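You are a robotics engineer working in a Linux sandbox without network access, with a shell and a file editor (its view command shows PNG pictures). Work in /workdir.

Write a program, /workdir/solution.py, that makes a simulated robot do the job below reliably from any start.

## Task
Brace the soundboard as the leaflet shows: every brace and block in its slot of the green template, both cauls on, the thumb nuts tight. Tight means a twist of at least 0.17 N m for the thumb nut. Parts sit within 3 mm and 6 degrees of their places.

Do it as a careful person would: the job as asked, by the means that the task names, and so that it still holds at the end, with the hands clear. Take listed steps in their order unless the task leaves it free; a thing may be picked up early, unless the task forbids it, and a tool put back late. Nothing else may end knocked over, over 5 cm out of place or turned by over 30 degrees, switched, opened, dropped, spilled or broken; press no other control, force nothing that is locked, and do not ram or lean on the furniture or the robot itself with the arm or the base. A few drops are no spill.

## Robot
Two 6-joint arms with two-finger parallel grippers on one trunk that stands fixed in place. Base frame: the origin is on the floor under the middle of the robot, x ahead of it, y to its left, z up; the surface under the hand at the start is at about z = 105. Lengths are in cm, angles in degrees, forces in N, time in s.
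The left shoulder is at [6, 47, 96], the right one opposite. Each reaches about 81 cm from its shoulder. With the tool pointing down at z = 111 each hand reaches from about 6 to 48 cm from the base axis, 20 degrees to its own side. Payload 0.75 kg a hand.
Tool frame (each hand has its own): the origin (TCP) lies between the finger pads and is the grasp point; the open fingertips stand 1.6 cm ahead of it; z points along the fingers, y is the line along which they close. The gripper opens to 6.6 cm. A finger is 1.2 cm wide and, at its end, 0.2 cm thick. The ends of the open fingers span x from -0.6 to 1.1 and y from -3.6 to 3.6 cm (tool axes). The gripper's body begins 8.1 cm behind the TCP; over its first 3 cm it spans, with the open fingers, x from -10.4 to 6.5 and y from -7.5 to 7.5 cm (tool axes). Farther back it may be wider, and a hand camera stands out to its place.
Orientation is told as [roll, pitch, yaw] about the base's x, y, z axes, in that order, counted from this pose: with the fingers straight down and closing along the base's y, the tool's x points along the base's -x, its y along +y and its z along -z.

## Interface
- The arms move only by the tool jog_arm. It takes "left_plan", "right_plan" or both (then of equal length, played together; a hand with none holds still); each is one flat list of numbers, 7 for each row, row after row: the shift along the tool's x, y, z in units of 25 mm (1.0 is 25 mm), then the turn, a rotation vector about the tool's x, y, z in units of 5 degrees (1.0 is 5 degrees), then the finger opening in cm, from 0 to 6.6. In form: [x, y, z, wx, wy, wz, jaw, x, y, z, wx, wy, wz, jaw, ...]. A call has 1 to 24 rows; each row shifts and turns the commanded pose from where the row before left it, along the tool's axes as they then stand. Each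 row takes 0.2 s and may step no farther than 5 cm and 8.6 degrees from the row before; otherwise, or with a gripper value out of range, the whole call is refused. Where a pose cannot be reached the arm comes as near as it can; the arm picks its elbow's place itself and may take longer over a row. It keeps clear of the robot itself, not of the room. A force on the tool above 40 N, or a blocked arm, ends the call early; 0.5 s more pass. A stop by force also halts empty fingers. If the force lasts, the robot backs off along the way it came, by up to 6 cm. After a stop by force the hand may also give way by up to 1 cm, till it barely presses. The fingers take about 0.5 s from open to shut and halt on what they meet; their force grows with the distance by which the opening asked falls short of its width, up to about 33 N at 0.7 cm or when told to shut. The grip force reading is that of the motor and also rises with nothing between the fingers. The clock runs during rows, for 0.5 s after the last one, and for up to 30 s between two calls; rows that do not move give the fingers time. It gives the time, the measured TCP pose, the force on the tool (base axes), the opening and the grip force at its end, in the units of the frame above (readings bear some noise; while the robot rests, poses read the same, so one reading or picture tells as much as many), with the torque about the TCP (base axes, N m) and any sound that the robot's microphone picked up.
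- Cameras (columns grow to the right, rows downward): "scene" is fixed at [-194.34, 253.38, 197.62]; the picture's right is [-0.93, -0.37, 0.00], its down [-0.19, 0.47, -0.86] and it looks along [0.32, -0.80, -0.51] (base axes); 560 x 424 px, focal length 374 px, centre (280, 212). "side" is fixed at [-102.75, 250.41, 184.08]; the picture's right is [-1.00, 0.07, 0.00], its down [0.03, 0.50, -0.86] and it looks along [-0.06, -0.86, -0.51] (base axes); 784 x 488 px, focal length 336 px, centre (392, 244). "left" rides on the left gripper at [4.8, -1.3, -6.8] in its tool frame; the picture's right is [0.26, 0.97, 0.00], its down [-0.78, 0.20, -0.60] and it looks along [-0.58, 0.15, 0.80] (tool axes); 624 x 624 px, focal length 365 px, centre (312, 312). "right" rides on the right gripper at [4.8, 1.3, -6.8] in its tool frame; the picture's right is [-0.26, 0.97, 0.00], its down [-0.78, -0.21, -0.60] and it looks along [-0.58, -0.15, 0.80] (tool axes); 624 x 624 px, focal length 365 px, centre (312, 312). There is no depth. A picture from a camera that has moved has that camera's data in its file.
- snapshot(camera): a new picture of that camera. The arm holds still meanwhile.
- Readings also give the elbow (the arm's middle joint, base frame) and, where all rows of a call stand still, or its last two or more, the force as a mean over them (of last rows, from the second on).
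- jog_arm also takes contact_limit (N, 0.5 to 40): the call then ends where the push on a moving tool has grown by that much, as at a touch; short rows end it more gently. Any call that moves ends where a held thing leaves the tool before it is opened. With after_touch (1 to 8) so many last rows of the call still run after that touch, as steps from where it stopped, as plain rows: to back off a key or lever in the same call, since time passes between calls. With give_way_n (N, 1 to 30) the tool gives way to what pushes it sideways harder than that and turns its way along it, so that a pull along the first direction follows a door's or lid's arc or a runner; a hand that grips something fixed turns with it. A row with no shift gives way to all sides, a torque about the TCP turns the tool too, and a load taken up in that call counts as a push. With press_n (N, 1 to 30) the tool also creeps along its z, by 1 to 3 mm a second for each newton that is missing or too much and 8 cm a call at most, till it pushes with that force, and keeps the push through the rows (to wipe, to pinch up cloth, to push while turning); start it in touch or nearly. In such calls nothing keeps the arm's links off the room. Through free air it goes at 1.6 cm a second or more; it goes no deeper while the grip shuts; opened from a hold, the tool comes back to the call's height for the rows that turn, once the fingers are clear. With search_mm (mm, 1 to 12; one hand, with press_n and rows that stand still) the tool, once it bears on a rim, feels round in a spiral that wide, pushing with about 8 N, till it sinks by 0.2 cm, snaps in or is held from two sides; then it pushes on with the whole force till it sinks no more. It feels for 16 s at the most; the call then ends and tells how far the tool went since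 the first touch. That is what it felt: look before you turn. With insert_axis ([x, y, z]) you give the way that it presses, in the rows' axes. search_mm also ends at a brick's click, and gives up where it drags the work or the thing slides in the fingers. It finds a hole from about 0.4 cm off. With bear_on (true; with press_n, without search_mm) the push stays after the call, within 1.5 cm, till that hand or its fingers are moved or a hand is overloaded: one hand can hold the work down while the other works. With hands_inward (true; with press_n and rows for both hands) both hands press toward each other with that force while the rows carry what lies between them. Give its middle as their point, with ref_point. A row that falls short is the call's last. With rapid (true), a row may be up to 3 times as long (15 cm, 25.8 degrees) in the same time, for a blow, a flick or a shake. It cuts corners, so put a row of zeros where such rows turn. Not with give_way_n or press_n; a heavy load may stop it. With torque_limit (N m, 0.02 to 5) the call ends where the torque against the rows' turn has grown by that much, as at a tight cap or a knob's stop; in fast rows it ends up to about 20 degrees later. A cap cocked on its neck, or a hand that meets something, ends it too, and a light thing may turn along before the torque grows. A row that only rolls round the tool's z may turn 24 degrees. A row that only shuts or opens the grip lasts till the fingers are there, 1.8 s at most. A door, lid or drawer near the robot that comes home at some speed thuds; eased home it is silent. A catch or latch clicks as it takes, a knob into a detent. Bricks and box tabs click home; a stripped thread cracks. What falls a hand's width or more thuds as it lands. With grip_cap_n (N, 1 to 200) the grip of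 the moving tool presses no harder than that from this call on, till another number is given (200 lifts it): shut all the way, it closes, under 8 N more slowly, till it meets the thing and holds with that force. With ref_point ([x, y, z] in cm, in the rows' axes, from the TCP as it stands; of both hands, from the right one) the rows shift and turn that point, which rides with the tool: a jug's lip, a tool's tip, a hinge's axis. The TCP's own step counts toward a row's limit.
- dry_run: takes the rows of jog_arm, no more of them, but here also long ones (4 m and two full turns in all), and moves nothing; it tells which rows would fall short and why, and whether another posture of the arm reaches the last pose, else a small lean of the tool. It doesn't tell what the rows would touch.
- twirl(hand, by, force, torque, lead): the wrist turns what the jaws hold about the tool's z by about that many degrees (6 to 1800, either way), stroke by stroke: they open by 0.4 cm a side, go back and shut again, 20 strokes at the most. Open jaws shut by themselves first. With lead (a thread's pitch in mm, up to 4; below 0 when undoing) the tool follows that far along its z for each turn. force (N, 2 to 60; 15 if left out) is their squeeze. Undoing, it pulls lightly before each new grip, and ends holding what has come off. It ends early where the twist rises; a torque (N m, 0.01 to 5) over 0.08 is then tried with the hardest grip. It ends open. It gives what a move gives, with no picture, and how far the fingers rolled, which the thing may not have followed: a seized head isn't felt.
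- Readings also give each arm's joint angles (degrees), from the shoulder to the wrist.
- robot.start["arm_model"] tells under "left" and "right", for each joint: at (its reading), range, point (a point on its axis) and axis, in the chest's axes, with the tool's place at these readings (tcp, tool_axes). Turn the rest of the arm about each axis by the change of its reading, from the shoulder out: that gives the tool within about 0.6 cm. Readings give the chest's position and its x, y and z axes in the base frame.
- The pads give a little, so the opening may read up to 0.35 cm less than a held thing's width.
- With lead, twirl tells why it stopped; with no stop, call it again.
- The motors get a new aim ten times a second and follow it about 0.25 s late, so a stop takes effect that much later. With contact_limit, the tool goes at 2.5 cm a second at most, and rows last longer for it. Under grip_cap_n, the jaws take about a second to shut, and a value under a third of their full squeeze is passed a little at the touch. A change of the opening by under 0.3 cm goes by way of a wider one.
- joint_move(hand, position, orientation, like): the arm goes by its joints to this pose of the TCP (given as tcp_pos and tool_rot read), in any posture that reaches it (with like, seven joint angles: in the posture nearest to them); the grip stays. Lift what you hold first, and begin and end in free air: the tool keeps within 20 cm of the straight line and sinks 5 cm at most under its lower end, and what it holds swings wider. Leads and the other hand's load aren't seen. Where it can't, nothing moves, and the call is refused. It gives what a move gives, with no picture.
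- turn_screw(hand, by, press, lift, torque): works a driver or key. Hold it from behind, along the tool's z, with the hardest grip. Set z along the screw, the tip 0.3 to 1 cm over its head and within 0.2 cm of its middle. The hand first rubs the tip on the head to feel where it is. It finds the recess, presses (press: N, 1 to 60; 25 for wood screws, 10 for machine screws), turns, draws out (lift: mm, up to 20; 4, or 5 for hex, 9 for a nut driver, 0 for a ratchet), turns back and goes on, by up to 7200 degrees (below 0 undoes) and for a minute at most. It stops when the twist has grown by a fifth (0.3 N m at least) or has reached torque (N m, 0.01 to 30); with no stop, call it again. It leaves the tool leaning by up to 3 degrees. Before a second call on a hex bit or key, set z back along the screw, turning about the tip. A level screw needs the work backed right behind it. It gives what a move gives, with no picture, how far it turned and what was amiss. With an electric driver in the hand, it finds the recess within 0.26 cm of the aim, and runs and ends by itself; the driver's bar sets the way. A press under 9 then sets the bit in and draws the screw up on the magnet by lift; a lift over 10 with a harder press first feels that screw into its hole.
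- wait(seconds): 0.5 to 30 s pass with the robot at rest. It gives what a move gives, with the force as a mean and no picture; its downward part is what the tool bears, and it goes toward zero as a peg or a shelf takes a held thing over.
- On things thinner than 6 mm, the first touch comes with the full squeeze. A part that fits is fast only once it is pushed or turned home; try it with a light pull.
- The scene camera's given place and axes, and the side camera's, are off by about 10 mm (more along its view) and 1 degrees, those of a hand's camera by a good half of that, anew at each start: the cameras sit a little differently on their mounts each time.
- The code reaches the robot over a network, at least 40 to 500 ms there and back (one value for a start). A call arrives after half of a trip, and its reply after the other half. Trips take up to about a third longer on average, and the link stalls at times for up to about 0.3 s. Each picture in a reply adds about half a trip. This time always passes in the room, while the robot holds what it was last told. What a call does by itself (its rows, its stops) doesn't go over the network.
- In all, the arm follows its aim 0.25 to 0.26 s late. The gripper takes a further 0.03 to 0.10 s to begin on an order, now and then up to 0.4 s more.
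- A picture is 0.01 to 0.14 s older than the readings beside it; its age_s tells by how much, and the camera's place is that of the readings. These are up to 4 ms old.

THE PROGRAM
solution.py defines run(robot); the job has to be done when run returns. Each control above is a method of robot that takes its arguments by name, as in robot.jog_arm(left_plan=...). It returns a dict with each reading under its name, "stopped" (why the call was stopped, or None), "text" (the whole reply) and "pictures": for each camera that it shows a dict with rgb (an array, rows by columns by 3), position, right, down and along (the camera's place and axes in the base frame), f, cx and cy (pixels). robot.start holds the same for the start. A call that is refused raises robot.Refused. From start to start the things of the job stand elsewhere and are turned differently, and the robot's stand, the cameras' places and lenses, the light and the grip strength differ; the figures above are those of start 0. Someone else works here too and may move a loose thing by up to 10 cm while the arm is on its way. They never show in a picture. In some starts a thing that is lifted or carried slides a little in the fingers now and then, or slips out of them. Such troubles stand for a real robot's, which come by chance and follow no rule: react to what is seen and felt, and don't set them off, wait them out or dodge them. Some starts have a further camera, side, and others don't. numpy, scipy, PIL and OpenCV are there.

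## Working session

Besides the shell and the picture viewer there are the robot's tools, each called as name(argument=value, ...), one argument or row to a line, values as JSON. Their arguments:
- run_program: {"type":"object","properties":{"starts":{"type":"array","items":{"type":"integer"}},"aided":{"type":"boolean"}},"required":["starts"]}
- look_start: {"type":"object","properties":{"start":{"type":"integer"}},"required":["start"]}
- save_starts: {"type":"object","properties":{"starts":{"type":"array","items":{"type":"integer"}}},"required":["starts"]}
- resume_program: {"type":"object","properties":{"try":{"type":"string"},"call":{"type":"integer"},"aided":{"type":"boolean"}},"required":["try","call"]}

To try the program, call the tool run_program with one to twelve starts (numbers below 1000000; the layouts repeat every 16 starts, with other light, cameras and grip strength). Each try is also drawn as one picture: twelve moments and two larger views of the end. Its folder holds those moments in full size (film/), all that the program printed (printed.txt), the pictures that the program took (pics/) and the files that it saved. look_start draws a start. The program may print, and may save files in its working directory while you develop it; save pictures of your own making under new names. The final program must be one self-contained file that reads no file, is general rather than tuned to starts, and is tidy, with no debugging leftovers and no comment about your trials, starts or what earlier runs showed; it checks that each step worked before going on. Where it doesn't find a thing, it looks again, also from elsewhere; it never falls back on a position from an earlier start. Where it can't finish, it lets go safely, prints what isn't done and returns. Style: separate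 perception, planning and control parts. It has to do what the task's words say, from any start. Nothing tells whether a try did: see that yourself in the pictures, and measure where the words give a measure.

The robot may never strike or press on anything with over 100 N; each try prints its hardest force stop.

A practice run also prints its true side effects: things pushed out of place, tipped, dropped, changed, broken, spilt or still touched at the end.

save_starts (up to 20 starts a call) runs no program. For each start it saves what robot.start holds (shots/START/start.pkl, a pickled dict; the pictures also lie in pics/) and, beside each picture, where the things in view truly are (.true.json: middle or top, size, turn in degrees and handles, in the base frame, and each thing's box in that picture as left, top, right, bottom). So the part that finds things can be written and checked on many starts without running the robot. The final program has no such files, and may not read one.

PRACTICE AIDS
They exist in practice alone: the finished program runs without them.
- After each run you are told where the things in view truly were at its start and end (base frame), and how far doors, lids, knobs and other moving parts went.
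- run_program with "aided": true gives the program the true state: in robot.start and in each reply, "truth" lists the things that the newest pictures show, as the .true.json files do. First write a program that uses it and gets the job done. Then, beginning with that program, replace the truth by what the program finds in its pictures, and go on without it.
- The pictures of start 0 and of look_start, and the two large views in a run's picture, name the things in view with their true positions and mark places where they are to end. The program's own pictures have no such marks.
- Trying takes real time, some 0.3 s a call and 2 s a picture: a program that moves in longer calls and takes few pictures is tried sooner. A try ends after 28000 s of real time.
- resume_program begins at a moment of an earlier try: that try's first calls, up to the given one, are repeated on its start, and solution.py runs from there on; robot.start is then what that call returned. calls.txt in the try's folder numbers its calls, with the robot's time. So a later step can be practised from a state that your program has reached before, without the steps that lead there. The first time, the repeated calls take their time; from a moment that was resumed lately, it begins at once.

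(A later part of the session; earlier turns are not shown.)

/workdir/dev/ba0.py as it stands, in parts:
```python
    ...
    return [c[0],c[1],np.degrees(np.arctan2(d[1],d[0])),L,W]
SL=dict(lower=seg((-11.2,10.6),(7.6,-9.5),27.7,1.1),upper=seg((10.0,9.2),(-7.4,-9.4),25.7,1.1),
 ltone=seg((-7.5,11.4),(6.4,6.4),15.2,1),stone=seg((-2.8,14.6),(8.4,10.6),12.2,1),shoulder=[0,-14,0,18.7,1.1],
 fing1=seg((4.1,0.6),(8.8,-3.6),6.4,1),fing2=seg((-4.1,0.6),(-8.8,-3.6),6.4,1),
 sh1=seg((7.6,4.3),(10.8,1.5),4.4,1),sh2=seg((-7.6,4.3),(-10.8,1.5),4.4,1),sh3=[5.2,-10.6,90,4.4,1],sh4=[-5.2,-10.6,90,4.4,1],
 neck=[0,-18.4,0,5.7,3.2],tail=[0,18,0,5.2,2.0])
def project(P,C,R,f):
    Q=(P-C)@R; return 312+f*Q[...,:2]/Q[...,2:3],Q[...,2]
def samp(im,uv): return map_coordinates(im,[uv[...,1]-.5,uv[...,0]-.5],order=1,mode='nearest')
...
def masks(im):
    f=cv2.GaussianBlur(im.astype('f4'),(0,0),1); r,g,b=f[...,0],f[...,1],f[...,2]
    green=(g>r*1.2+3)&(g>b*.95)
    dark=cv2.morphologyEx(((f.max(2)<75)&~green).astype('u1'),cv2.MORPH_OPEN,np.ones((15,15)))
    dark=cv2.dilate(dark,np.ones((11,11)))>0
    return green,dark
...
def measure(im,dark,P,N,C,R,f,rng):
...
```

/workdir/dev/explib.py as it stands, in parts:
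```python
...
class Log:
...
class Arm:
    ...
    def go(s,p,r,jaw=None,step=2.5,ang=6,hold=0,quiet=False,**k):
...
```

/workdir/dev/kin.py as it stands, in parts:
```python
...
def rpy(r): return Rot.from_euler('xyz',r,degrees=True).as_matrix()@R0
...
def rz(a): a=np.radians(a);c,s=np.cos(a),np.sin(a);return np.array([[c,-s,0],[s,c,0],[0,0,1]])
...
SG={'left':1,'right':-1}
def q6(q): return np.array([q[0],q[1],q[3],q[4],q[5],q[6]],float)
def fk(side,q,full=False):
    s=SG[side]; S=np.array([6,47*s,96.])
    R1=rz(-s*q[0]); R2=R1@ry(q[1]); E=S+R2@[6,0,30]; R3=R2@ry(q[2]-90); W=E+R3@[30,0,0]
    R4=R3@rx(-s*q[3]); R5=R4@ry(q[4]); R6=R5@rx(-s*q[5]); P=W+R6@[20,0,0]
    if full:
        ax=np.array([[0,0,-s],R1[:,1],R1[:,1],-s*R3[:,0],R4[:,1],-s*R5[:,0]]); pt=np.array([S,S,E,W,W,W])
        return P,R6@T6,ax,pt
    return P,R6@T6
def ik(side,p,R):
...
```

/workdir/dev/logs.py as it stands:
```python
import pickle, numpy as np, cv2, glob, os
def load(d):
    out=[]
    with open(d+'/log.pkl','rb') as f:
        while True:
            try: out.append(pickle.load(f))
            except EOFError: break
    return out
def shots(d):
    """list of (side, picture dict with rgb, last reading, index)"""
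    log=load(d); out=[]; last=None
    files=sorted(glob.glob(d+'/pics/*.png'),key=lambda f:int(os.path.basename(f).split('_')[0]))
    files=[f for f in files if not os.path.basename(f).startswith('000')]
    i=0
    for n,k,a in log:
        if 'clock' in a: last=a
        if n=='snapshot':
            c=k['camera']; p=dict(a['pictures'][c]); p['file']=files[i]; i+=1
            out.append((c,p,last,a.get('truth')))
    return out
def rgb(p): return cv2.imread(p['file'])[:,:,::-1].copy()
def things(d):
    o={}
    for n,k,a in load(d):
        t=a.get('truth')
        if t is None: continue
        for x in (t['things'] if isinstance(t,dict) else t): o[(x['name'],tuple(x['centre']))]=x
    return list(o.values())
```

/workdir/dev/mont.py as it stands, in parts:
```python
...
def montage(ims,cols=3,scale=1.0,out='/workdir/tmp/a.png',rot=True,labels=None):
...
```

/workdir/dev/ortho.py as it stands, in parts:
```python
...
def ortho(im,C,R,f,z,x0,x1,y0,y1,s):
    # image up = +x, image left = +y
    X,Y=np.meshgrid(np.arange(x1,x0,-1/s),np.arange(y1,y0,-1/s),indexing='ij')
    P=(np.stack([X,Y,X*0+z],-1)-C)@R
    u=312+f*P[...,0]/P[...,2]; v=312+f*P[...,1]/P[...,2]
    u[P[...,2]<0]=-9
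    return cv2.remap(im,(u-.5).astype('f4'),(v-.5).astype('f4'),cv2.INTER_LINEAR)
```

```bash
cd /workdir/dev; cat > err0.py <<'EOF'
import pickle, numpy as np
from kin import *
np.set_printoptions(precision=2,suppress=True,linewidth=170)
V,SLa,zt,zf,fs=pickle.load(open('ba0.pkl','rb'))
for v in V:
    if v['i'] in (2,): pass
    side=v['side']; l=v['last']; tcp=np.array(l[side+'_tcp_pos'])-v['o']; Rt=rpy(l[side+'_tool_rot'])
    dR=v['R']@v['R0'].T; t=v['C']+dR@(tcp-v['C0'])-tcp
    q=q6(l[side+'_joint angles']); rv=Rot.from_matrix(dR).as_rotvec(degrees=True); H=rz(-SG[side]*q[0])
    if v['d'].endswith('11') or v['i']%3==0: print(v['d'][-2:],side[0],q.round(0),'rot(h)',H.T@rv,'t(h)',H.T@t)
for side in SG:
    v=[v for v in V if v['side']==side][0]; l=v['last']; Rt=rpy(l[side+'_tool_rot'])
    print(Rt.T@(v['C0']+v['o']-l[side+'_tcp_pos']),(Rt.T@v['R0']).T.round(4).tolist())
EOF
python3 err0.py
```

```text
11 l [34. 23. 70.  2. 97.  4.] rot(h) [-1.78  4.3  -4.01] t(h) [-0.25  0.44  0.54]
11 l [46. 31. 64.  0. 90.  1.] rot(h) [-1.33  4.36 -3.95] t(h) [-0.45  0.79  0.45]
11 l [39. 31. 74.  1. 76. 39.] rot(h) [-1.34  4.19 -3.96] t(h) [-0.3   0.33  0.25]
11 l [52. 30. 74.  0. 76. 32.] rot(h) [-1.23  4.19 -3.88] t(h) [-0.49  0.73  0.3 ]
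11 l [ 55.  36.  62.   0.  81. -15.] rot(h) [-0.9   4.39 -3.94] t(h) [-0.58  1.19  0.29]
11 l [ 38.  39.  57.   0.  84. -52.] rot(h) [-0.57  4.3  -3.99] t(h) [-0.23  0.93  0.24]
11 l [38. 42. 54.  1. 79. -7.] rot(h) [-0.55  4.31 -4.11] t(h) [-0.41  0.68  0.08]
11 l [40. 44. 51.  2. 70. -6.] rot(h) [ 0.19  4.29 -4.11] t(h) [-0.44  0.73 -0.2 ]
11 l [44. 39. 64.  1. 68. -1.] rot(h) [-0.32  4.32 -3.96] t(h) [-0.47  0.79 -0.04]
11 l [51. 42. 57.  0. 71.  1.] rot(h) [ 1.3   5.52 -3.82] t(h) [-0.32  0.79 -0.  ]
11 l [ 33.  51.  33.   1.  96. -77.] rot(h) [-0.46  4.18 -4.19] t(h) [-0.26  0.9   0.1 ]
11 l [ 59.  16. 102.  -8.  57.  53.] rot(h) [-0.5   4.68 -3.19] t(h) [-0.55  0.87  0.02]
11 r [30. 18. 77.  1. 95.  1.] rot(h) [1.85 0.66 3.88] t(h) [ 0.36 -0.76 -1.13]
11 r [42. 25. 74.  0. 86. -2.] rot(h) [1.45 0.7  3.85] t(h) [ 0.29 -0.72 -1.12]
11 r [36. 25. 82.  0. 73. 35.] rot(h) [1.02 0.73 3.77] t(h) [ 0.22 -1.24 -1.08]
11 r [50. 24. 84. -0. 72. 30.] rot(h) [1.05 0.74 3.71] t(h) [ 0.06 -1.19 -1.08]
11 r [ 53.  24.  83.  -0.  73. -17.] rot(h) [1.03 0.67 3.7 ] t(h) [ 0.23 -0.58 -1.06]
11 r [ 33.  31.  72.   0.  77. -57.] rot(h) [1.1  0.68 3.79] t(h) [ 0.3  -0.   -1.03]
11 r [ 35.  37.  64.   1.  75. -11.] rot(h) [0.76 0.67 3.88] t(h) [ 0.57 -0.68 -0.98]
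11 r [ 34.  40.  60.   3.  67. -12.] rot(h) [0.09 0.45 3.79] t(h) [ 0.77 -0.64 -0.89]
11 r [43. 36. 69.  0. 66. -3.] rot(h) [ -3.42 -10.92   4.  ] t(h) [-0.51 -0.46 -0.47]
11 r [39. 40. 61.  1. 54. -2.] rot(h) [-0.8   0.61  3.46] t(h) [ 0.81 -0.9  -0.74]
11 r [ 27.  47.  41.   0.  92. -83.] rot(h) [1.23 0.71 4.08] t(h) [ 0.04  0.2  -1.02]
11 r [ 57.   6. 116.  -9.  52.  52.] rot(h) [0.21 1.32 3.32] t(h) [-0.14 -1.51 -1.  ]
11 r [ 61.   9. 116. -22.  35.  48.] rot(h) [-1.33  1.77  2.84] t(h) [ 0.15 -1.58 -0.88]
12 l [34. 23. 70.  1. 97.  4.] rot(h) [ 0.04  0.25 -0.34] t(h) [-0.06 -0.97  0.68]
12 l [52. 30. 74.  0. 76. 33.] rot(h) [ 0.04  0.23 -0.29] t(h) [ 0.22 -1.03  0.57]
12 l [38. 42. 54.  1. 80. -7.] rot(h) [ 0.16  0.23 -0.36] t(h) [-0.36 -0.84  0.52]
12 l [51. 42. 57.  0. 72.  1.] rot(h) [ 0.17  0.23 -0.26] t(h) [-0.28 -0.83  0.46]
12 r [35. 25. 82.  0. 73. 35.] rot(h) [ 3.48 -0.9  -2.61] t(h) [-0.72 -0.25 -0.27]
12 r [ 32.  31.  71.   0.  77. -58.] rot(h) [ 3.3  -0.78 -2.4 ] t(h) [-0.12 -0.69 -0.28]
12 r [43. 36. 69.  1. 66. -3.] rot(h) [ 3.48 -0.78 -2.53] t(h) [-0.61 -0.62 -0.23]
12 r [ 57.   6. 116.  -9.  52.  52.] rot(h) [ 3.39 -1.   -3.29] t(h) [-0.88  0.08 -0.31]
[ 4.75 -1.29 -6.77] [[0.2571, 0.9664, 0.0001], [-0.776, 0.2065, -0.596], [-0.576, 0.1532, 0.803]]
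[ 4.78  1.32 -6.72] [[-0.2553, 0.9669, 0.0004], [-0.7764, -0.2047, -0.596], [-0.5762, -0.1525, 0.803]]
```

```bash
cd /workdir/dev; cat > err1.py <<'EOF'
import pickle, numpy as np
from kin import *; from ortho import cam
from scipy.optimize import least_squares
np.set_printoptions(precision=2,suppress=True,linewidth=170)
MO={}
for side in SG:
    ps=[];Rs=[]
    for s in range(16):
        d=pickle.load(open(f'../shots/{s}/start.pkl','rb')); C,R,f=cam(d['pictures'][side]); p,Rt=fk(side,q6(d['arm_model'][side]['at']))
        ps.append(Rt.T@(C-d[side+'_tcp_pos'])); Rs.append(Rt.T@R)
    MO[side]=(np.mean(ps,0),Rot.from_matrix(Rs).mean().as_matrix())
    print(side,np.mean(ps,0).round(3).tolist(),np.std(ps,0),MO[side][1].T.round(4).tolist(),np.std(Rs,0).max())
V,SLa,zt,zf,fs=pickle.load(open('ba0.pkl','rb'))
def rv(x): return Rot.from_rotvec(x,degrees=True).as_matrix()
def grav(side,q):
    P,R,ax,pt=fk(side,q,True)
    ms=[(1,(pt[1]+pt[2])/2,.8),(2,(pt[2]+pt[3])/2,.9),(4,pt[3]+R[:,2]*8-R[:,0]*1,.9)]
    return np.array([sum(m*9.81*np.cross((c-pt[j])/100,[0,0,-1])@ax[j] for k,c,m in ms if k>=j or k==4) for j in range(6)])
def model(side,q,x):
    t=grav(side,q)
    p,R=fk(side,q+x[:6]+x[15:21]*t); mp,mR=MO[side]
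    return p+R@(mp+x[6:9])+x[12:15],R@rv(x[9:12])@mR
for d in ('11','12'):
  for side in SG:
    W=[v for v in V if v['d'].endswith(d) and v['side']==side]
    Q=[]
    for v in W:
        mp,mR=MO[side]; Rt=v['R0']@mR.T; Q.append(ik(side,v['C0']+v['o']-Rt@mp,Rt))
    def res(x,pr):
        o=[]
        for v,q in zip(W,Q):
            C,R=model(side,q,x); o.append(np.r_[(C-v['o']-v['C']-[0,0,x[21]])/.1,Rot.from_matrix(R@v['R'].T).as_rotvec(degrees=True)/.15])
        return np.r_[np.ravel(o),x/pr]
    for name,pr in (('joints',[5]*6+[.6]*3+[.6]*3+[.01]*3+[.001]*6+[.5]),('+base',[5]*6+[.6]*3+[.6]*3+[2]*3+[.001]*6+[.01]),('+grav',[5]*6+[.6]*3+[.6]*3+[.01]*3+[.5]*6+[.5]),('all',[5]*6+[.6]*3+[.6]*3+[2]*3+[.5]*6+[.01])):
        r=least_squares(res,np.zeros(22),args=(np.array(pr),),loss='cauchy'); e=r.fun[:-22].reshape(-1,6)*([.1]*3+[.15]*3)
        print(d,side[0],name,'cost %.0f'%r.cost,'mad',np.median(np.abs(e),0),'\n     dq',r.x[:6],'mount',r.x[6:12],'base',r.x[12:15],r.x[21:],'c',r.x[15:21])
pickle.dump(MO,open('mo.pkl','wb'))
EOF
python3 err1.py
```

```text
left [4.772, -1.274, -6.763] [0.03 0.04 0.02] [[0.2567, 0.9665, 0.0004], [-0.7749, 0.206, -0.5975], [-0.5776, 0.1531, 0.8019]] 0.0008778430895287776
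right [4.784, 1.276, -6.751] [0.07 0.07 0.01] [[-0.2569, 0.9664, -0.0002], [-0.7749, -0.2061, -0.5976], [-0.5776, -0.1534, 0.8018]] 0.0008921555856129512
11 l joints cost 23 mad [0.04 0.17 0.04 0.05 0.04 0.03] 
     dq [-0.87  2.17 -2.6   0.62  4.43 -4.86] mount [-0.14  0.23  0.14  0.19  0.43  0.02] base [ 0. -0.  0.] [-1.01] c [ 0. -0. -0.  0. -0.  0.]
11 l +base cost 10 mad [0.02 0.03 0.03 0.02 0.03 0.03] 
     dq [-0.36  0.1  -0.18  0.67  4.1  -4.34] mount [ 0.32 -0.05 -0.19  0.15  0.41  0.03] base [ 1.39 -0.36  0.01] [-0.] c [-0. -0. -0.  0. -0.  0.]
11 l +grav cost 22 mad [0.03 0.21 0.05 0.03 0.05 0.03] 
     dq [-0.79  3.17 -2.79  0.55  4.93 -4.77] mount [-0.01  0.3   0.15  0.25  0.41  0.02] base [ 0. -0.  0.] [-0.85] c [ 0.   -0.08 -0.14 -0.03  0.12  0.  ]
11 l all cost 10 mad [0.02 0.03 0.03 0.02 0.03 0.03] 
     dq [-0.35  0.1   0.1   0.66  4.14 -4.33] mount [ 0.31 -0.05 -0.19  0.16  0.41  0.03] base [ 1.38 -0.34  0.  ] [-0.] c [-0.    0.   -0.09  0.03  0.    0.  ]
11 r joints cost 27 mad [0.03 0.08 0.02 0.04 0.06 0.02] 
     dq [-0.99 -0.29  0.48  1.02  0.68 -5.01] mount [-0.81 -0.39  0.95  0.01 -0.12 -0.02] base [ 0. -0. -0.] [0.12] c [-0.  0.  0. -0.  0.  0.]
11 r +base cost 21 mad [0.01 0.02 0.02 0.02 0.04 0.02] 
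     dq [-0.3  -0.25  0.17  1.05  0.95 -4.33] mount [-0.81 -0.23  0.92  0.05 -0.12 -0.03] base [ 0.47 -0.58 -0.27] [0.] c [-0. -0. -0. -0. -0.  0.]
11 r +grav cost 27 mad [0.03 0.07 0.01 0.04 0.05 0.02] 
     dq [-0.99 -0.52  0.78  1.02  0.73 -5.01] mount [-0.81 -0.39  0.94  0.01 -0.08 -0.02] base [ 0. -0. -0.] [0.18] c [-0.    0.02 -0.09 -0.33  0.11 -0.  ]
11 r all cost 21 mad [0.01 0.02 0.02 0.02 0.04 0.02] 
     dq [-0.31 -0.35  0.38  1.05  1.02 -4.33] mount [-0.8  -0.23  0.89  0.05 -0.09 -0.03] base [ 0.47 -0.58 -0.36] [0.] c [ 0.    0.01 -0.07 -0.32 -0.06  0.  ]
12 l joints cost 8 mad [0.05 0.01 0.02 0.05 0.05 0.03] 
     dq [ 0.43  0.74 -0.98 -0.08  0.33  0.16] mount [ 0.47 -0.49 -0.54  0.    0.14  0.02] base [ 0. -0.  0.] [-0.19] c [-0. -0. -0.  0.  0. -0.]
12 l +base cost 5 mad [0.   0.02 0.01 0.03 0.03 0.04] 
     dq [-0.05  0.23  0.11 -0.08 -0.2  -0.32] mount [ 0.5  -0.51 -0.66  0.01  0.1   0.02] base [-0.1  -0.51  0.18] [-0.] c [-0.  0.  0.  0.  0. -0.]
12 l +grav cost 8 mad [0.04 0.02 0.01 0.06 0.04 0.03] 
     dq [ 0.44  1.04 -0.92 -0.09  0.24  0.16] mount [ 0.47 -0.49 -0.54  0.02  0.12  0.02] base [ 0. -0.  0.] [-0.28] c [ 0.   -0.03 -0.    0.12  0.06 -0.  ]
12 l all cost 5 mad [0.01 0.02 0.01 0.03 0.03 0.04] 
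     dq [-0.05  0.17 -0.18 -0.08 -0.21 -0.32] mount [ 0.49 -0.52 -0.66  0.01  0.09  0.02] base [-0.08 -0.52  0.17] [-0.] c [-0.    0.    0.09  0.16 -0.   -0.  ]
12 r joints cost 15 mad [0.07 0.03 0.06 0.05 0.05 0.05] 
     dq [-1.51 -1.26  1.06  3.47 -0.71  0.09] mount [ 0.44 -0.36  0.08 -0.13  0.15  0.03] base [-0. -0. -0.] [0.7] c [-0.  0.  0.  0.  0. -0.]
12 r +base cost 4 mad [0.02 0.01 0.02 0.02 0.03 0.02] 
     dq [-0.94  0.34 -0.81  3.47 -0.46  0.65] mount [ 0.27 -0.4   0.33 -0.09  0.15  0.04] base [-0.36 -0.94 -0.05] [0.] c [0. 0. 0. 0. 0. 0.]
12 r +grav cost 13 mad [0.07 0.04 0.04 0.05 0.04 0.03] 
     dq [-1.59 -1.72  0.26  3.54 -1.15 -0.04] mount [ 0.36 -0.31  0.16 -0.03  0.15  0.03] base [-0. -0. -0.] [0.39] c [ 0.    0.05  0.33  0.13  0.03 -0.  ]
12 r all cost 4 mad [0.01 0.02 0.01 0.02 0.03 0.02] 
     dq [-0.95  0.27 -1.08  3.48 -0.5   0.64] mount [ 0.27 -0.39  0.34 -0.08  0.15  0.04] base [-0.34 -0.92 -0.05] [0.] c [-0.    0.    0.09  0.03  0.03  0.  ]
```

```bash
cd /workdir/dev
sed -i 's/ltone=seg((-7.5,11.4),(6.4,6.4),15.2,1)/ltone=[-0.3,8.35,-21,15.1,.9]/' ba0.py; cat > geo1.py <<'EOF'
from ba0 import *
V,SLa,zt,zf,fs=pickle.load(open('ba0.pkl','rb'))
# median orthophoto at template top
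s=20; st=[]
for v in V:
    if v['st'][1]>.2 or v['i'] in (9,21): continue
    im=cv2.imread(v['file']); g,dark=masks(im[...,::-1]); im=np.dstack([im,(~dark).astype('u1')*255])
    o=ortho(im,v['C'],v['R'],v['f'],zt,-19,19,-25,25,s).astype('f2')
    X,Y=np.meshgrid(np.arange(19,-19,-1/s),np.arange(25,-25,-1/s),indexing='ij')
    far=np.hypot(X-v['C'][0],Y-v['C'][1])>1.5*(v['C'][2]-zt)
    o[(o[...,3]<250)|far]=np.nan; st.append(o[...,:3])
st=np.array(st); M=np.concatenate([np.nanmedian(st[:,i:i+40].astype('f4'),0) for i in range(0,760,40)]); M=np.nan_to_num(M).astype('u1'); cv2.imwrite('../tmp/ortho.png',M)
M=M.copy()
for x in range(-15,16,5): cv2.line(M,(0,(19-x)*s),(1000,(19-x)*s),(0,0,255),1)
for y in range(-20,21,5): cv2.line(M,((25-y)*s,0),((25-y)*s,760),(0,0,255),1)
cr=[]
for i,P in ((24,(-13.5,-14.2,84.5)),(25,(-13.5,-1.9,84.5)),(22,(13.5,-1.9,84.5)),(8,(13.5,-1.9,84.5))):
    v=[v for v in V if v['i']==i and v['d'].endswith('12')][0]; uv=project(np.array(P),v['C'],v['R'],v['f'])[0]
    cr.append(cv2.warpAffine(cv2.imread(v['file']),np.array([[-2.5,0,190+2.5*uv[0]],[0,-2.5,190+2.5*uv[1]]]),(380,380),flags=cv2.INTER_CUBIC))
cv2.imwrite('../tmp/a.png',np.hstack([M,np.vstack([np.hstack(cr[:2]),np.hstack(cr[2:])])]))
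EOF
python3 ba0.py | tail -15 | head -14 > ba0.txt; grep ltone ba0.txt; python3 -W ignore geo1.py
```

```text
ltone [ -0.07   8.27 -21.    17.02   0.91]
```

View /workdir/tmp/a.png

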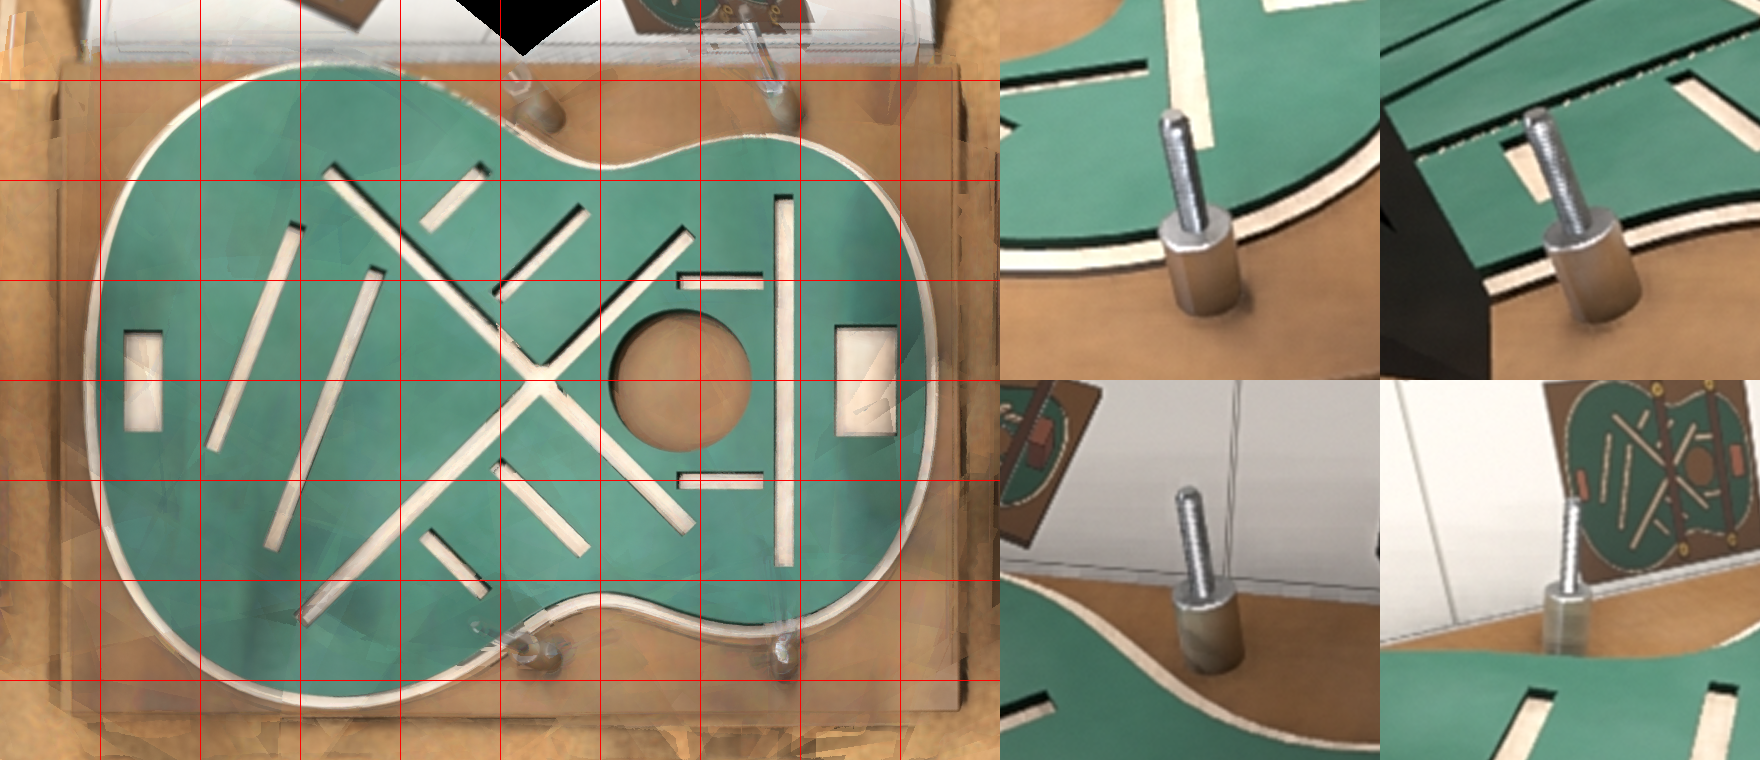

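```bash
cd /workdir/dev; sed -i 's/ltone=\[-0.3,8.35,-21,15.1,.9\]/ltone=[-1.47,8.78,-21,15.1,.9]/; s/lower=seg((-11.2,10.6),(7.6,-9.5),27.7,1.1),upper=seg((10.0,9.2),(-7.4,-9.4),25.7,1.1)/lower=[-2.3,.3,-45,27.6,1],upper=[1.59,-.41,-135,25.6,1]/; s/stone=seg((-2.8,14.6),(8.4,10.6),12.2,1)/stone=[2.2,12.27,-21,12.1,.9]/; s/fing1=seg((4.1,0.6),(8.8,-3.6),6.4,1),fing2=seg((-4.1,0.6),(-8.8,-3.6),6.4,1)/fing1=[6.35,-2,-45,6.3,.9],fing2=[-6.35,-2,-135,6.3,.9]/; s/sh1=seg((7.6,4.3),(10.8,1.5),4.4,1),sh2=seg((-7.6,4.3),(-10.8,1.5),4.4,1)/sh1=[9.17,2.24,-45,4.3,.9],sh2=[-9.17,2.24,-135,4.3,.9]/; s/5.2,-10.6,90/5,-11,90/g; s/shoulder=\[0,-14,/shoulder=[0,-14.17,/' ba0.py; python3 ba0.py | tail -15 | head -14
cat > geo2.py <<'EOF'
from ba0 import *
from scipy.interpolate import CubicSpline
np.set_printoptions(precision=2,suppress=True,linewidth=170)
V,SLa,zt,zf,fs=pickle.load(open('ba0.pkl','rb'))
V=[v for v in V if v['st'][1]<.2 and v['st'][0]>200]
for v in V:
    im=cv2.imread(v['file'])[...,::-1]; v['im']=im.astype('f4'); v['red']=im[...,0].astype('f4'); v['dark']=masks(im)[1]
M=cv2.imread('../tmp/ortho.png'); g=masks(M[...,::-1])[0].astype('u1'); g=cv2.morphologyEx(g,cv2.MORPH_OPEN,np.ones((5,5)))
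c=max(cv2.findContours(g,cv2.RETR_EXTERNAL,cv2.CHAIN_APPROX_NONE)[0],key=len)[:,0]; P=np.c_[19-c[:,1]/20,25-c[:,0]/20]
th=np.degrees(np.arctan2(np.abs(P[:,0]),P[:,1])); r=np.hypot(*P.T)
K=np.arange(0,181,5.); rk=np.array([np.median(r[np.abs(th-k)<1]) for k in K])
T=np.arange(-179.5,180,1.)
def outl(rk):
    f=CubicSpline(K,rk,bc_type='clamped'); g=lambda T:np.c_[np.sin(np.radians(T)),np.cos(np.radians(T))]*f(np.abs(T))[:,None]
    P=g(T); t=g(T+.01)-g(T-.01); N=np.c_[t[:,1],-t[:,0]]; N/=np.linalg.norm(N,axis=1)[:,None]; N*=-np.sign((N*P).sum(1))[:,None]
    return P,N
B=np.array([CubicSpline(K,e,bc_type='clamped')(np.abs(T)) for e in np.eye(len(K))]).T
for rng in (4,3,2.5,2):
    P,N=outl(rk); A=[];b=[]
    for v in V:
        vis=((v['C'][:2]-P)*N).sum(1)<0; P3=np.c_[P,np.where(vis,zf,zt)]; N3=np.c_[N,N[:,0]*0]
        ok,q,n=measure(v['red'],v['dark'],P3,N3,v['C'],v['R'],v['f'],rng)
        uv=project(P3,v['C'],v['R'],v['f'])[0]; e=np.c_[P/np.hypot(*P.T)[:,None],P[:,0]*0]
        j=((project(P3+e*.01,v['C'],v['R'],v['f'])[0]-uv)*n).sum(1)/.01; res=((q-uv)*n).sum(1); w=1/np.sqrt(1+(res/(rng/5))**2)
        A.append((B*(j*w)[:,None])[ok]); b.append((res*w)[ok])
    A=np.vstack(A); b=np.concatenate(b); rk=rk+np.linalg.lstsq(A,b,rcond=None)[0]; print(len(b),np.median(np.abs(b)))
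print(rk.round(2).tolist())
# generic gradient score for wire models
def score(fn,x):
    s=0;n=0
    for v in V:
        P,N=fn(x,v['C']); uv,z=project(P,v['C'],v['R'],v['f']); t=project(P+N*.01,v['C'],v['R'],v['f'])[0]-uv; t/=np.linalg.norm(t,axis=1)[:,None]
        ok=(z>3)&(z<25)&(uv>3).all(1)&(uv<620).all(1)&(samp(v['dark'].astype('u1'),uv)==0)
        if ok.any():
            d=sum(np.abs(samp(v['im'][...,k],uv[ok]+t[ok]*.8)-samp(v['im'][...,k],uv[ok]-t[ok]*.8)) for k in range(3)); s+=np.sqrt(d).sum(); n+=ok.sum()
    return s/max(n,1)
def cyl(z0,z1):
    def f(x,C):
        d=np.r_[x[:2]-C[:2],0]; d/=np.linalg.norm(d); n=np.array([-d[1],d[0],0]); z=np.linspace(z0,z1,8)
        N=np.repeat([n,-n],8,0); return np.c_[np.tile(x[:2],(16,1)),np.r_[z,z]]+N*x[2],N
    return f
from scipy.optimize import minimize
def fit(fn,x0,span):
    g=np.stack(np.meshgrid(*[np.linspace(-s,s,5) for s in span]),-1).reshape(-1,len(x0))+x0
    x=max(g,key=lambda x:score(fn,x)); r=minimize(lambda x:-score(fn,x),x,method='Nelder-Mead',options=dict(initial_simplex=np.vstack([x,x+np.eye(len(x))*.05]),xatol=.005,fatol=.01)); return r.x,round(-r.fun,1)
for X in (-13.5,13.5):
    for Y in (-2,-14.17): print('stud',fit(cyl(84.6,86),np.array([X,Y,.3]),(.3,.1,.04)),'collar',fit(cyl(82.9,83.6),np.array([X,Y,.8]),(.3,.1,.1)))
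def ring(far):
    def f(x,C):
        a=np.arctan2(x[1]-C[1],x[0]-C[0])+np.linspace(-1,1,20); N=np.c_[np.cos(a),np.sin(a),a*0]*(1 if far else -1)
        return np.r_[x[:2],zt]+N*x[2],N
    return f
print('hole',fit(ring(0),np.array([0,-9,3.5]),(.1,.2,.2)))
def rect(x,C):
    t=np.linspace(-1,1,30); P=np.vstack([np.c_[t*15,t*0+x[0]+22.5],np.c_[t*15,t*0+x[0]-22.5],np.c_[t*0-16.8,t*21]]); N=np.repeat([[0,1,0],[0,-1,0],[-1,0,0.]],30,0)
    return np.c_[P,np.full(90,x[1])],N
print('board',fit(rect,np.array([-.5,82]),(.3,.4)))
EOF
time python3 geo2.py
```

```text
7 0.12 82.262 1.001
lower [ -2.3    0.3  -44.99  27.6    1.01]
upper [   1.59   -0.41 -134.99   25.61    1.01]
ltone [ -1.39   8.78 -21.    15.15   0.91]
stone [  2.2   12.27 -21.01  12.15   0.91]
shoulder [ -0.   -14.17   0.02  18.62   1.  ]
fing1 [  6.35  -2.   -44.97   6.37   0.91]
fing2 [  -6.35   -1.99 -135.01    6.35    0.91]
sh1 [  9.17   2.24 -44.99   4.38   0.91]
sh2 [  -9.17    2.24 -135.02    4.35    0.91]
sh3 [  4.99 -10.98  90.02   4.35   0.9 ]
sh4 [ -4.99 -10.98  90.03   4.35   0.9 ]
neck [ 0.000e+00 -1.826e+01  1.000e-02  5.590e+00  3.160e+00]
tail [ 0.   17.86 -0.04  5.1   1.96]
4451 0.5715671270023722
4444 0.22007334462984163
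4439 0.18634945038666154
4436 0.17777161279592704
[20.25, 20.29, 20.37, 20.5, 20.64, 20.75, 20.77, 20.67, 20.42, 20.05, 19.54, 18.93, 18.2, 17.38, 16.5, 15.56, 14.61, 13.64, 12.78, 12.1, 11.63, 11.4, 11.39, 11.64, 12.25, 13.45, 15.26, 17.12, 18.62, 19.74, 20.54, 21.04, 21.29, 21.38, 21.36, 21.3, 21.26]
stud (array([-13.78,  -1.87,   0.27]), np.float64(10.3)) collar (array([-13.81,  -1.99,   0.71]), np.float64(7.2))
stud (array([-13.78, -14.17,   0.29]), np.float64(12.9)) collar (array([-13.77, -14.2 ,   0.7 ]), np.float64(13.1))
stud (array([13.79, -1.97,  0.28]), np.float64(15.2)) collar (array([13.67, -2.09,  0.72]), np.float64(8.1))
stud (array([ 13.82, -14.19,   0.26]), np.float64(11.6)) collar (array([ 13.79, -14.18,   0.74]), np.float64(7.5))
hole (array([-0.  , -8.98,  3.57]), np.float64(7.3))
board (array([-0.31, 81.88]), np.float64(5.8))
real	0m38.973s
user	0m38.404s
sys	0m0.660s
```

```bash
cd /workdir/dev
python3 -c "
from logs import *; from mont import *
S=shots('../runs/005_start12')
idx=[26,30,34,35,39,43]
ims=[(255*(cv2.imread(S[i][1]['file'])/255.)**.5).astype('u1') for i in [26,31,34,36,40,43]]
print([S[i][2][S[i][0]+'_finger_gap'] for i in range(26,45)])
for im in ims:
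    for k in range(0,624,100): cv2.line(im,(k,0),(k,8),(0,0,255)); cv2.line(im,(0,k),(8,k),(0,0,255))
montage(ims,3,1,rot=False)
"
```

```text
[6.59, 4.99, 3.99, 3.01, 2.48, 2.0, 1.52, 1.02, 0.86, 0.0, 5.0, 4.02, 2.98, 2.5, 2.01, 1.53, 1.0, 0.78, 0.02]
```

View /workdir/tmp/a.png

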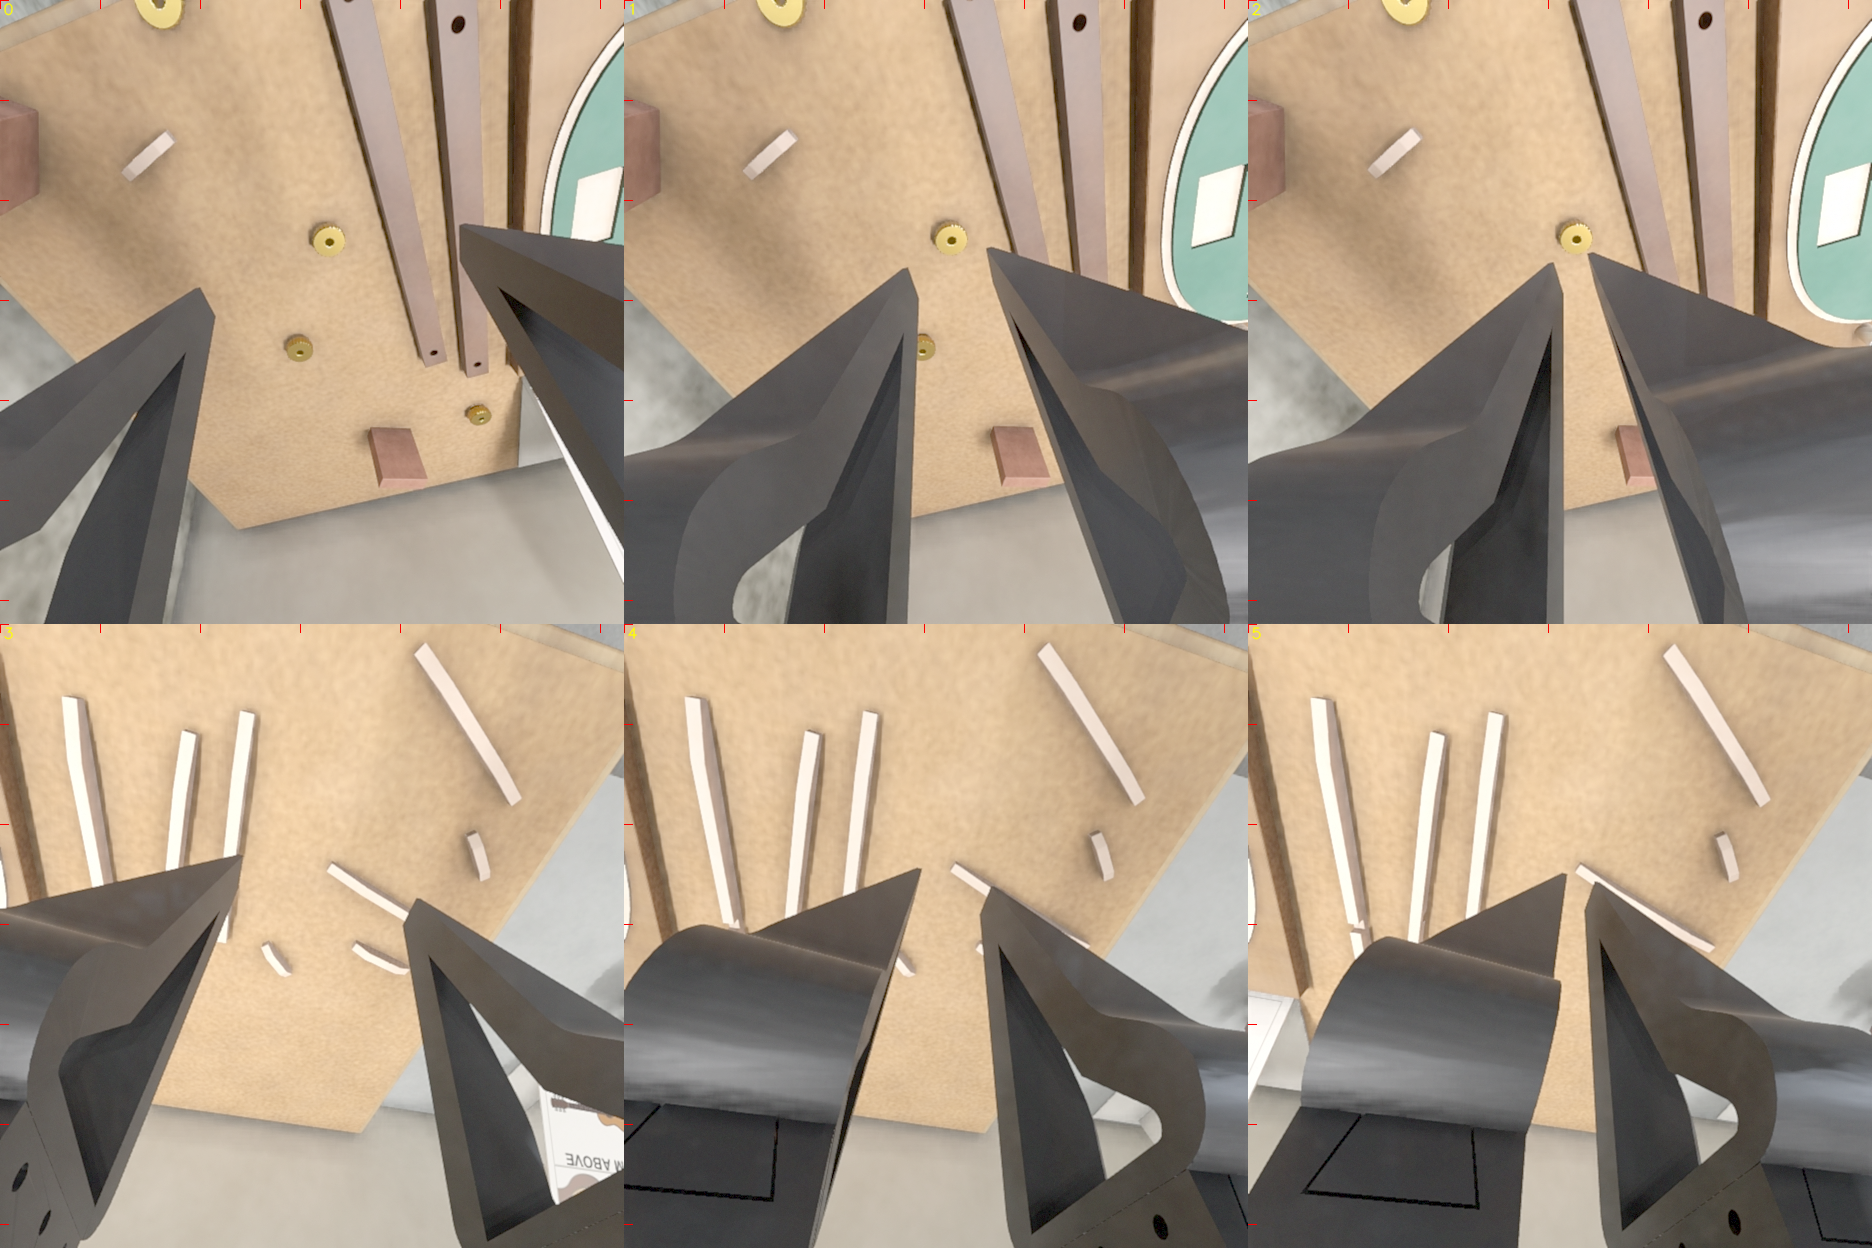

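```bash
cd /workdir/dev; cat > fing0.py <<'EOF'
import numpy as np, cv2, pickle
from scipy.ndimage import map_coordinates
from scipy.optimize import least_squares
from logs import *; from mont import *; from kin import *
np.set_printoptions(precision=3,suppress=True,linewidth=170)
MO=pickle.load(open('mo.pkl','rb'))
def samp(im,uv): return map_coordinates(im,[uv[...,1]-.5,uv[...,0]-.5],order=1,mode='nearest')
def verts(g,sgn,gap):
    a,t,b1,b2,c1,c2,T,y0,y1=g; zb=-3.4
    v=np.array([[a,y0,1.6],[-a,y0,1.6],[a,t,1.6],[-a,t,1.6],[b1,y1,zb],[-b2,y1,zb],[c1,T,zb],[-c2,T,zb]])
    v[:,1]=sgn*(v[:,1]+gap/2); return v
def proj(P,m,side):
    mp,mR=MO[side]; R=Rot.from_rotvec(m[3:],degrees=True).as_matrix()@mR; Q=(P-mp-m[:3])@R
    return 312+364.9*Q[:,:2]/Q[:,2:]
V=[]
for k,d in enumerate(('../runs/005_start11','../runs/005_start12')):
    for i,(side,p,last,tr) in enumerate(shots(d)):
        gap=last[side+'_finger_gap']
        if (i>=26 or i==12) and gap>.5: V.append(dict(k=2*k+(side=='right'),side=side,gap=gap,file=p['file'],im=np.log(rgb(p).astype('f4').max(2)+25)*60))
g=np.array([.6,.2,2.0,2.0,2.0,2.0,2.2,0,0])
M=np.array([[.32,-.05,-.19,0,0,0],[-.81,-.23,.92,0,0,0],[.5,-.51,-.66,0,0,0],[.27,-.4,.33,0,0,0]])
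def meas(v,rng):
    o=[]
    for sgn in (1,-1):
        W=verts(g,sgn,v['gap']); uv=proj(W,M[v['k']],v['side']); h=cv2.convexHull(uv.astype('f4'),returnPoints=False)[:,0]; c=uv[h].mean(0)
        for i,j in zip(h,np.roll(h,-1)):
            if min(i,j)>=4: continue
            d=uv[j]-uv[i]; L=np.linalg.norm(d)
            if L<8: continue
            n=np.array([d[1],-d[0]])/L; n*=np.sign(n@(uv[i]-c))
            if i>j: i,j=j,i
            ts=np.linspace(.04,.7,20) if j>=4 else np.linspace(.2,.8,5)
            P=W[i]+ts[:,None]*(W[j]-W[i]); q=proj(P,M[v['k']],v['side'])
            s=np.arange(-rng-1,rng+1.01,.5); pr=samp(v['im'],q[:,None]+n*s[None,:,None]); gr=pr[:,2:]-pr[:,:-2]; gr=(gr[:,:-2]+2*gr[:,1:-1]+gr[:,2:])/4; s2=s[2:-2]
            k=gr[:,1:-1].argmax(1)+1; ii=np.arange(len(k)); a,b,c_=gr[ii,k-1],gr[ii,k],gr[ii,k+1]; dd=s2[k]+.5*np.clip(.5*(a-c_)/np.minimum(a-2*b+c_,-1e-6),-1,1)
            for t,qq,e,bb in zip(ts,q,dd,b):
                if bb>8 and (qq>5).all() and (qq<618).all(): o.append((sgn,i,j,t,*(qq+n*e),*n))
    return np.array(o)
def res(x):
    g=x[:9]; M=x[9:].reshape(4,6); o=[]
    for v in V:
        m=v['m']; W=np.array([verts(g,1,v['gap']),verts(g,-1,v['gap'])]); s=(m[:,0]<0).astype(int)
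        A=W[s,m[:,1].astype(int)]; B=W[s,m[:,2].astype(int)]
        o.append(((proj(A+m[:,3:4]*(B-A),M[v['k']],v['side'])-m[:,4:6])*m[:,6:8]).sum(1))
    return np.concatenate(o+[(g-[.6,.2,2,2,2,2,2.2,0,0])*.3,[(g[2]-g[3])*0,(g[4]-g[2])*0],(M[:,3:]*1).ravel(),M[:,3:].mean(0)*3])
for rng in (40,30,20,12,8,5,3,3):
    for v in V: v['m']=meas(v,rng)
    r=least_squares(res,np.r_[g,M.ravel()],loss='cauchy',f_scale=rng/6,max_nfev=15); g=r.x[:9]; M=r.x[9:].reshape(4,6)
    print(rng,np.median(np.abs(r.fun)).round(2),g)
print(M)
o=[]
for v in V[::6]:
    im=cv2.imread(v['file'])
    for sgn in (1,-1): cv2.polylines(im,[(cv2.convexHull(proj(verts(g,sgn,v['gap']),M[v['k']],v['side']).astype('f4'))*16-8).astype('i4')],True,(0,0,255),1,cv2.LINE_AA,4)
    o.append(im[150:550])
montage(o[:6],3,1,rot=False)
EOF
time python3 fing0.py
```

```text
40 0.46 [0.444 0.178 0.939 2.195 1.383 2.    2.39  0.034 0.413]
30 0.29 [0.486 0.181 1.324 2.078 1.692 2.    2.363 0.006 0.504]
20 0.25 [0.491 0.167 1.495 2.297 1.537 2.    2.355 0.008 0.536]
12 0.24 [0.49  0.178 1.248 2.289 1.52  2.    2.373 0.006 0.521]
8 0.23 [0.493 0.168 1.158 2.279 1.505 2.    2.386 0.006 0.512]
5 0.22 [0.491 0.175 1.069 2.282 1.491 2.    2.379 0.005 0.505]
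3 0.21 [0.489 0.165 0.935 2.563 1.235 2.    2.35  0.005 0.513]
3 0.2 [0.489 0.177 1.08  2.246 1.513 2.    2.379 0.005 0.5  ]
[[ 0.023 -0.004 -0.142  0.172  0.349 -0.519]
 [-1.141 -0.21   0.899  0.049 -0.222  0.291]
 [ 0.179 -0.497 -0.705  0.079 -0.012  0.027]
 [-0.041 -0.413  0.283 -0.139  0.141  0.167]]
real	0m15.218s
user	0m21.533s
sys	0m0.273s
```

```bash
cd /workdir
cat > solution.py <<'EOF'
import sys; sys.path.insert(0,'/workdir/dev')
from explib import *
def run(robot):
    r=Log(robot); out=[]
    L=Arm(r,'left')
    def qgo(q,hold=0,tag=''):
        p,R=fk('left',q); a=L.go(p,R,hold=hold,quiet=True); out.append((tag,q.copy(),a))
    for P,Rr in (([45,25,92],[0,0,-30]),([60,10,92],[0,-30,-30])):
        a=r.joint_move(hand='left',position=P,orientation=Rr); print(a['text'][:200])
        L.p=np.array(P,float); L.R=rpy(Rr); q=ik('left',L.p,L.R); out.append(('jm',q.copy(),a))
        out.append(('wait',q.copy(),r.wait(seconds=2)))
        for k in list(range(1,13))+list(range(11,-13,-1))+list(range(-11,1)): qgo(q+k*.15,tag='ramp')
        out.append(('wait',q.copy(),r.wait(seconds=2)))
        out.append(('wait',q.copy(),r.wait(seconds=10)))
        for amp in (2,-2):
            qgo(q+amp,tag='pre')
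            rows=[]
            for k in range(20): rows+=L.rows(*fk('left',q+(-1)**(k//2)*1.2*(1-k/20)))
            rows+=L.rows(*fk('left',q))
            out.append(('dither',q.copy(),r.jog_arm(left_plan=[float(x) for w in rows for x in w])))
            out.append(('wait',q.copy(),r.wait(seconds=1)))
    pickle.dump(out,open('out.pkl','wb'))
    print('real',time.time()-r.t0)
EOF
```

```text
(no output)
```

run_program(
  starts=[9],
  aided=true,
)

```text
start 9: the program crashed; ended at 57 s after 54 calls; force stops 0; side effects: none; picture: runs/006_start9/film.png
truly, at the start (base frame, cm): lower cross brace middle [48.7, 34.0, 80.8], turned 0.0 degrees; upper cross brace middle [56.0, 58.1, 80.8], turned -28.0 degrees; long tone bar middle [40.1, 46.1, 80.6], turned -1.0 degrees; short tone bar middle [41.0, 57.0, 80.6], turned -90.0 degrees; shoulder bar middle [46.9, 41.9, 80.8], turned -8.0 degrees; finger brace middle [64.1, 38.4, 80.6], turned 163.0 degrees; short brace middle [64.5, 47.8, 80.6], turned -78.0 degrees; short brace middle [39.8, -41.8, 80.6], turned -13.0 degrees; finger brace middle [34.1, 51.0, 80.6], turned -162.0 degrees; short brace middle [70.3, 45.1, 80.6], turned 58.0 degrees; neck block middle [40.0, -35.5, 83.0], turned -94.0 degrees; tail block middle [56.7, -34.2, 83.2], turned 152.0 degrees; walnut caul middle [48.2, -20.3, 80.7], turned -3.0 degrees; walnut caul middle [44.6, -26.5, 80.7], turned 5.0 degrees; thumb nut middle [71.5, -43.5, 80.7], turned 65.0 degrees; thumb nut middle [48.2, -34.0, 80.7], turned -108.0 degrees
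truly, at the end (base frame, cm): lower cross brace middle [48.7, 34.0, 80.8], turned 0.0 degrees; upper cross brace middle [56.0, 58.1, 80.8], turned -28.0 degrees; long tone bar middle [40.1, 46.1, 80.6], turned -1.0 degrees; short tone bar middle [41.0, 57.0, 80.6], turned -90.0 degrees; shoulder bar middle [46.9, 41.9, 80.8], turned -8.0 degrees; finger brace middle [64.1, 38.4, 80.6], turned 163.0 degrees; short brace middle [64.5, 47.8, 80.6], turned -78.0 degrees; short brace middle [39.8, -41.8, 80.6], turned -13.0 degrees; finger brace middle [34.1, 51.0, 80.6], turned -162.0 degrees; short brace middle [70.3, 45.1, 80.6], turned 58.0 degrees; neck block middle [40.0, -35.5, 83.0], turned -94.0 degrees; tail block middle [56.7, -34.2, 83.2], turned 152.0 degrees; walnut caul middle [48.2, -20.3, 80.7], turned -3.0 degrees; walnut caul middle [44.6, -26.5, 80.7], turned 5.0 degrees; thumb nut middle [71.5, -43.5, 80.7], turned 65.0 degrees; thumb nut middle [48.2, -34.0, 80.7], turned -108.0 degrees
clock: 1.3
left_tcp_pos: [44.47, 25.24, 91.35]
left_tool_rot: [0.0, 1.3, -29.6]
left_force: [-7.0, 2.8, -0.1]
left_wrist_torque: [0.07, 0.15, -0.01]
left_finger_gap: 6.61
left_grasp_force: 0.0
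left_jo
Traceback (most recent call last):
  File "solution.py", line 20, in run
    out.append(('dither',q.copy(),r.jog_arm(left_plan=[float(x) for w in rows for x in w])))
                                  ~~~~~~~~~^^^^^^^^^^^^^^^^^^^^^^^^^^^^^^^^^^^^^^^^^^^^^^^
  File "/workdir/dev/explib.py", line 12, in f
    a=getattr(s.r,n)(**k); s.put(n,k,a)
Refused: plan must be a list of 7 to 168 entries
```

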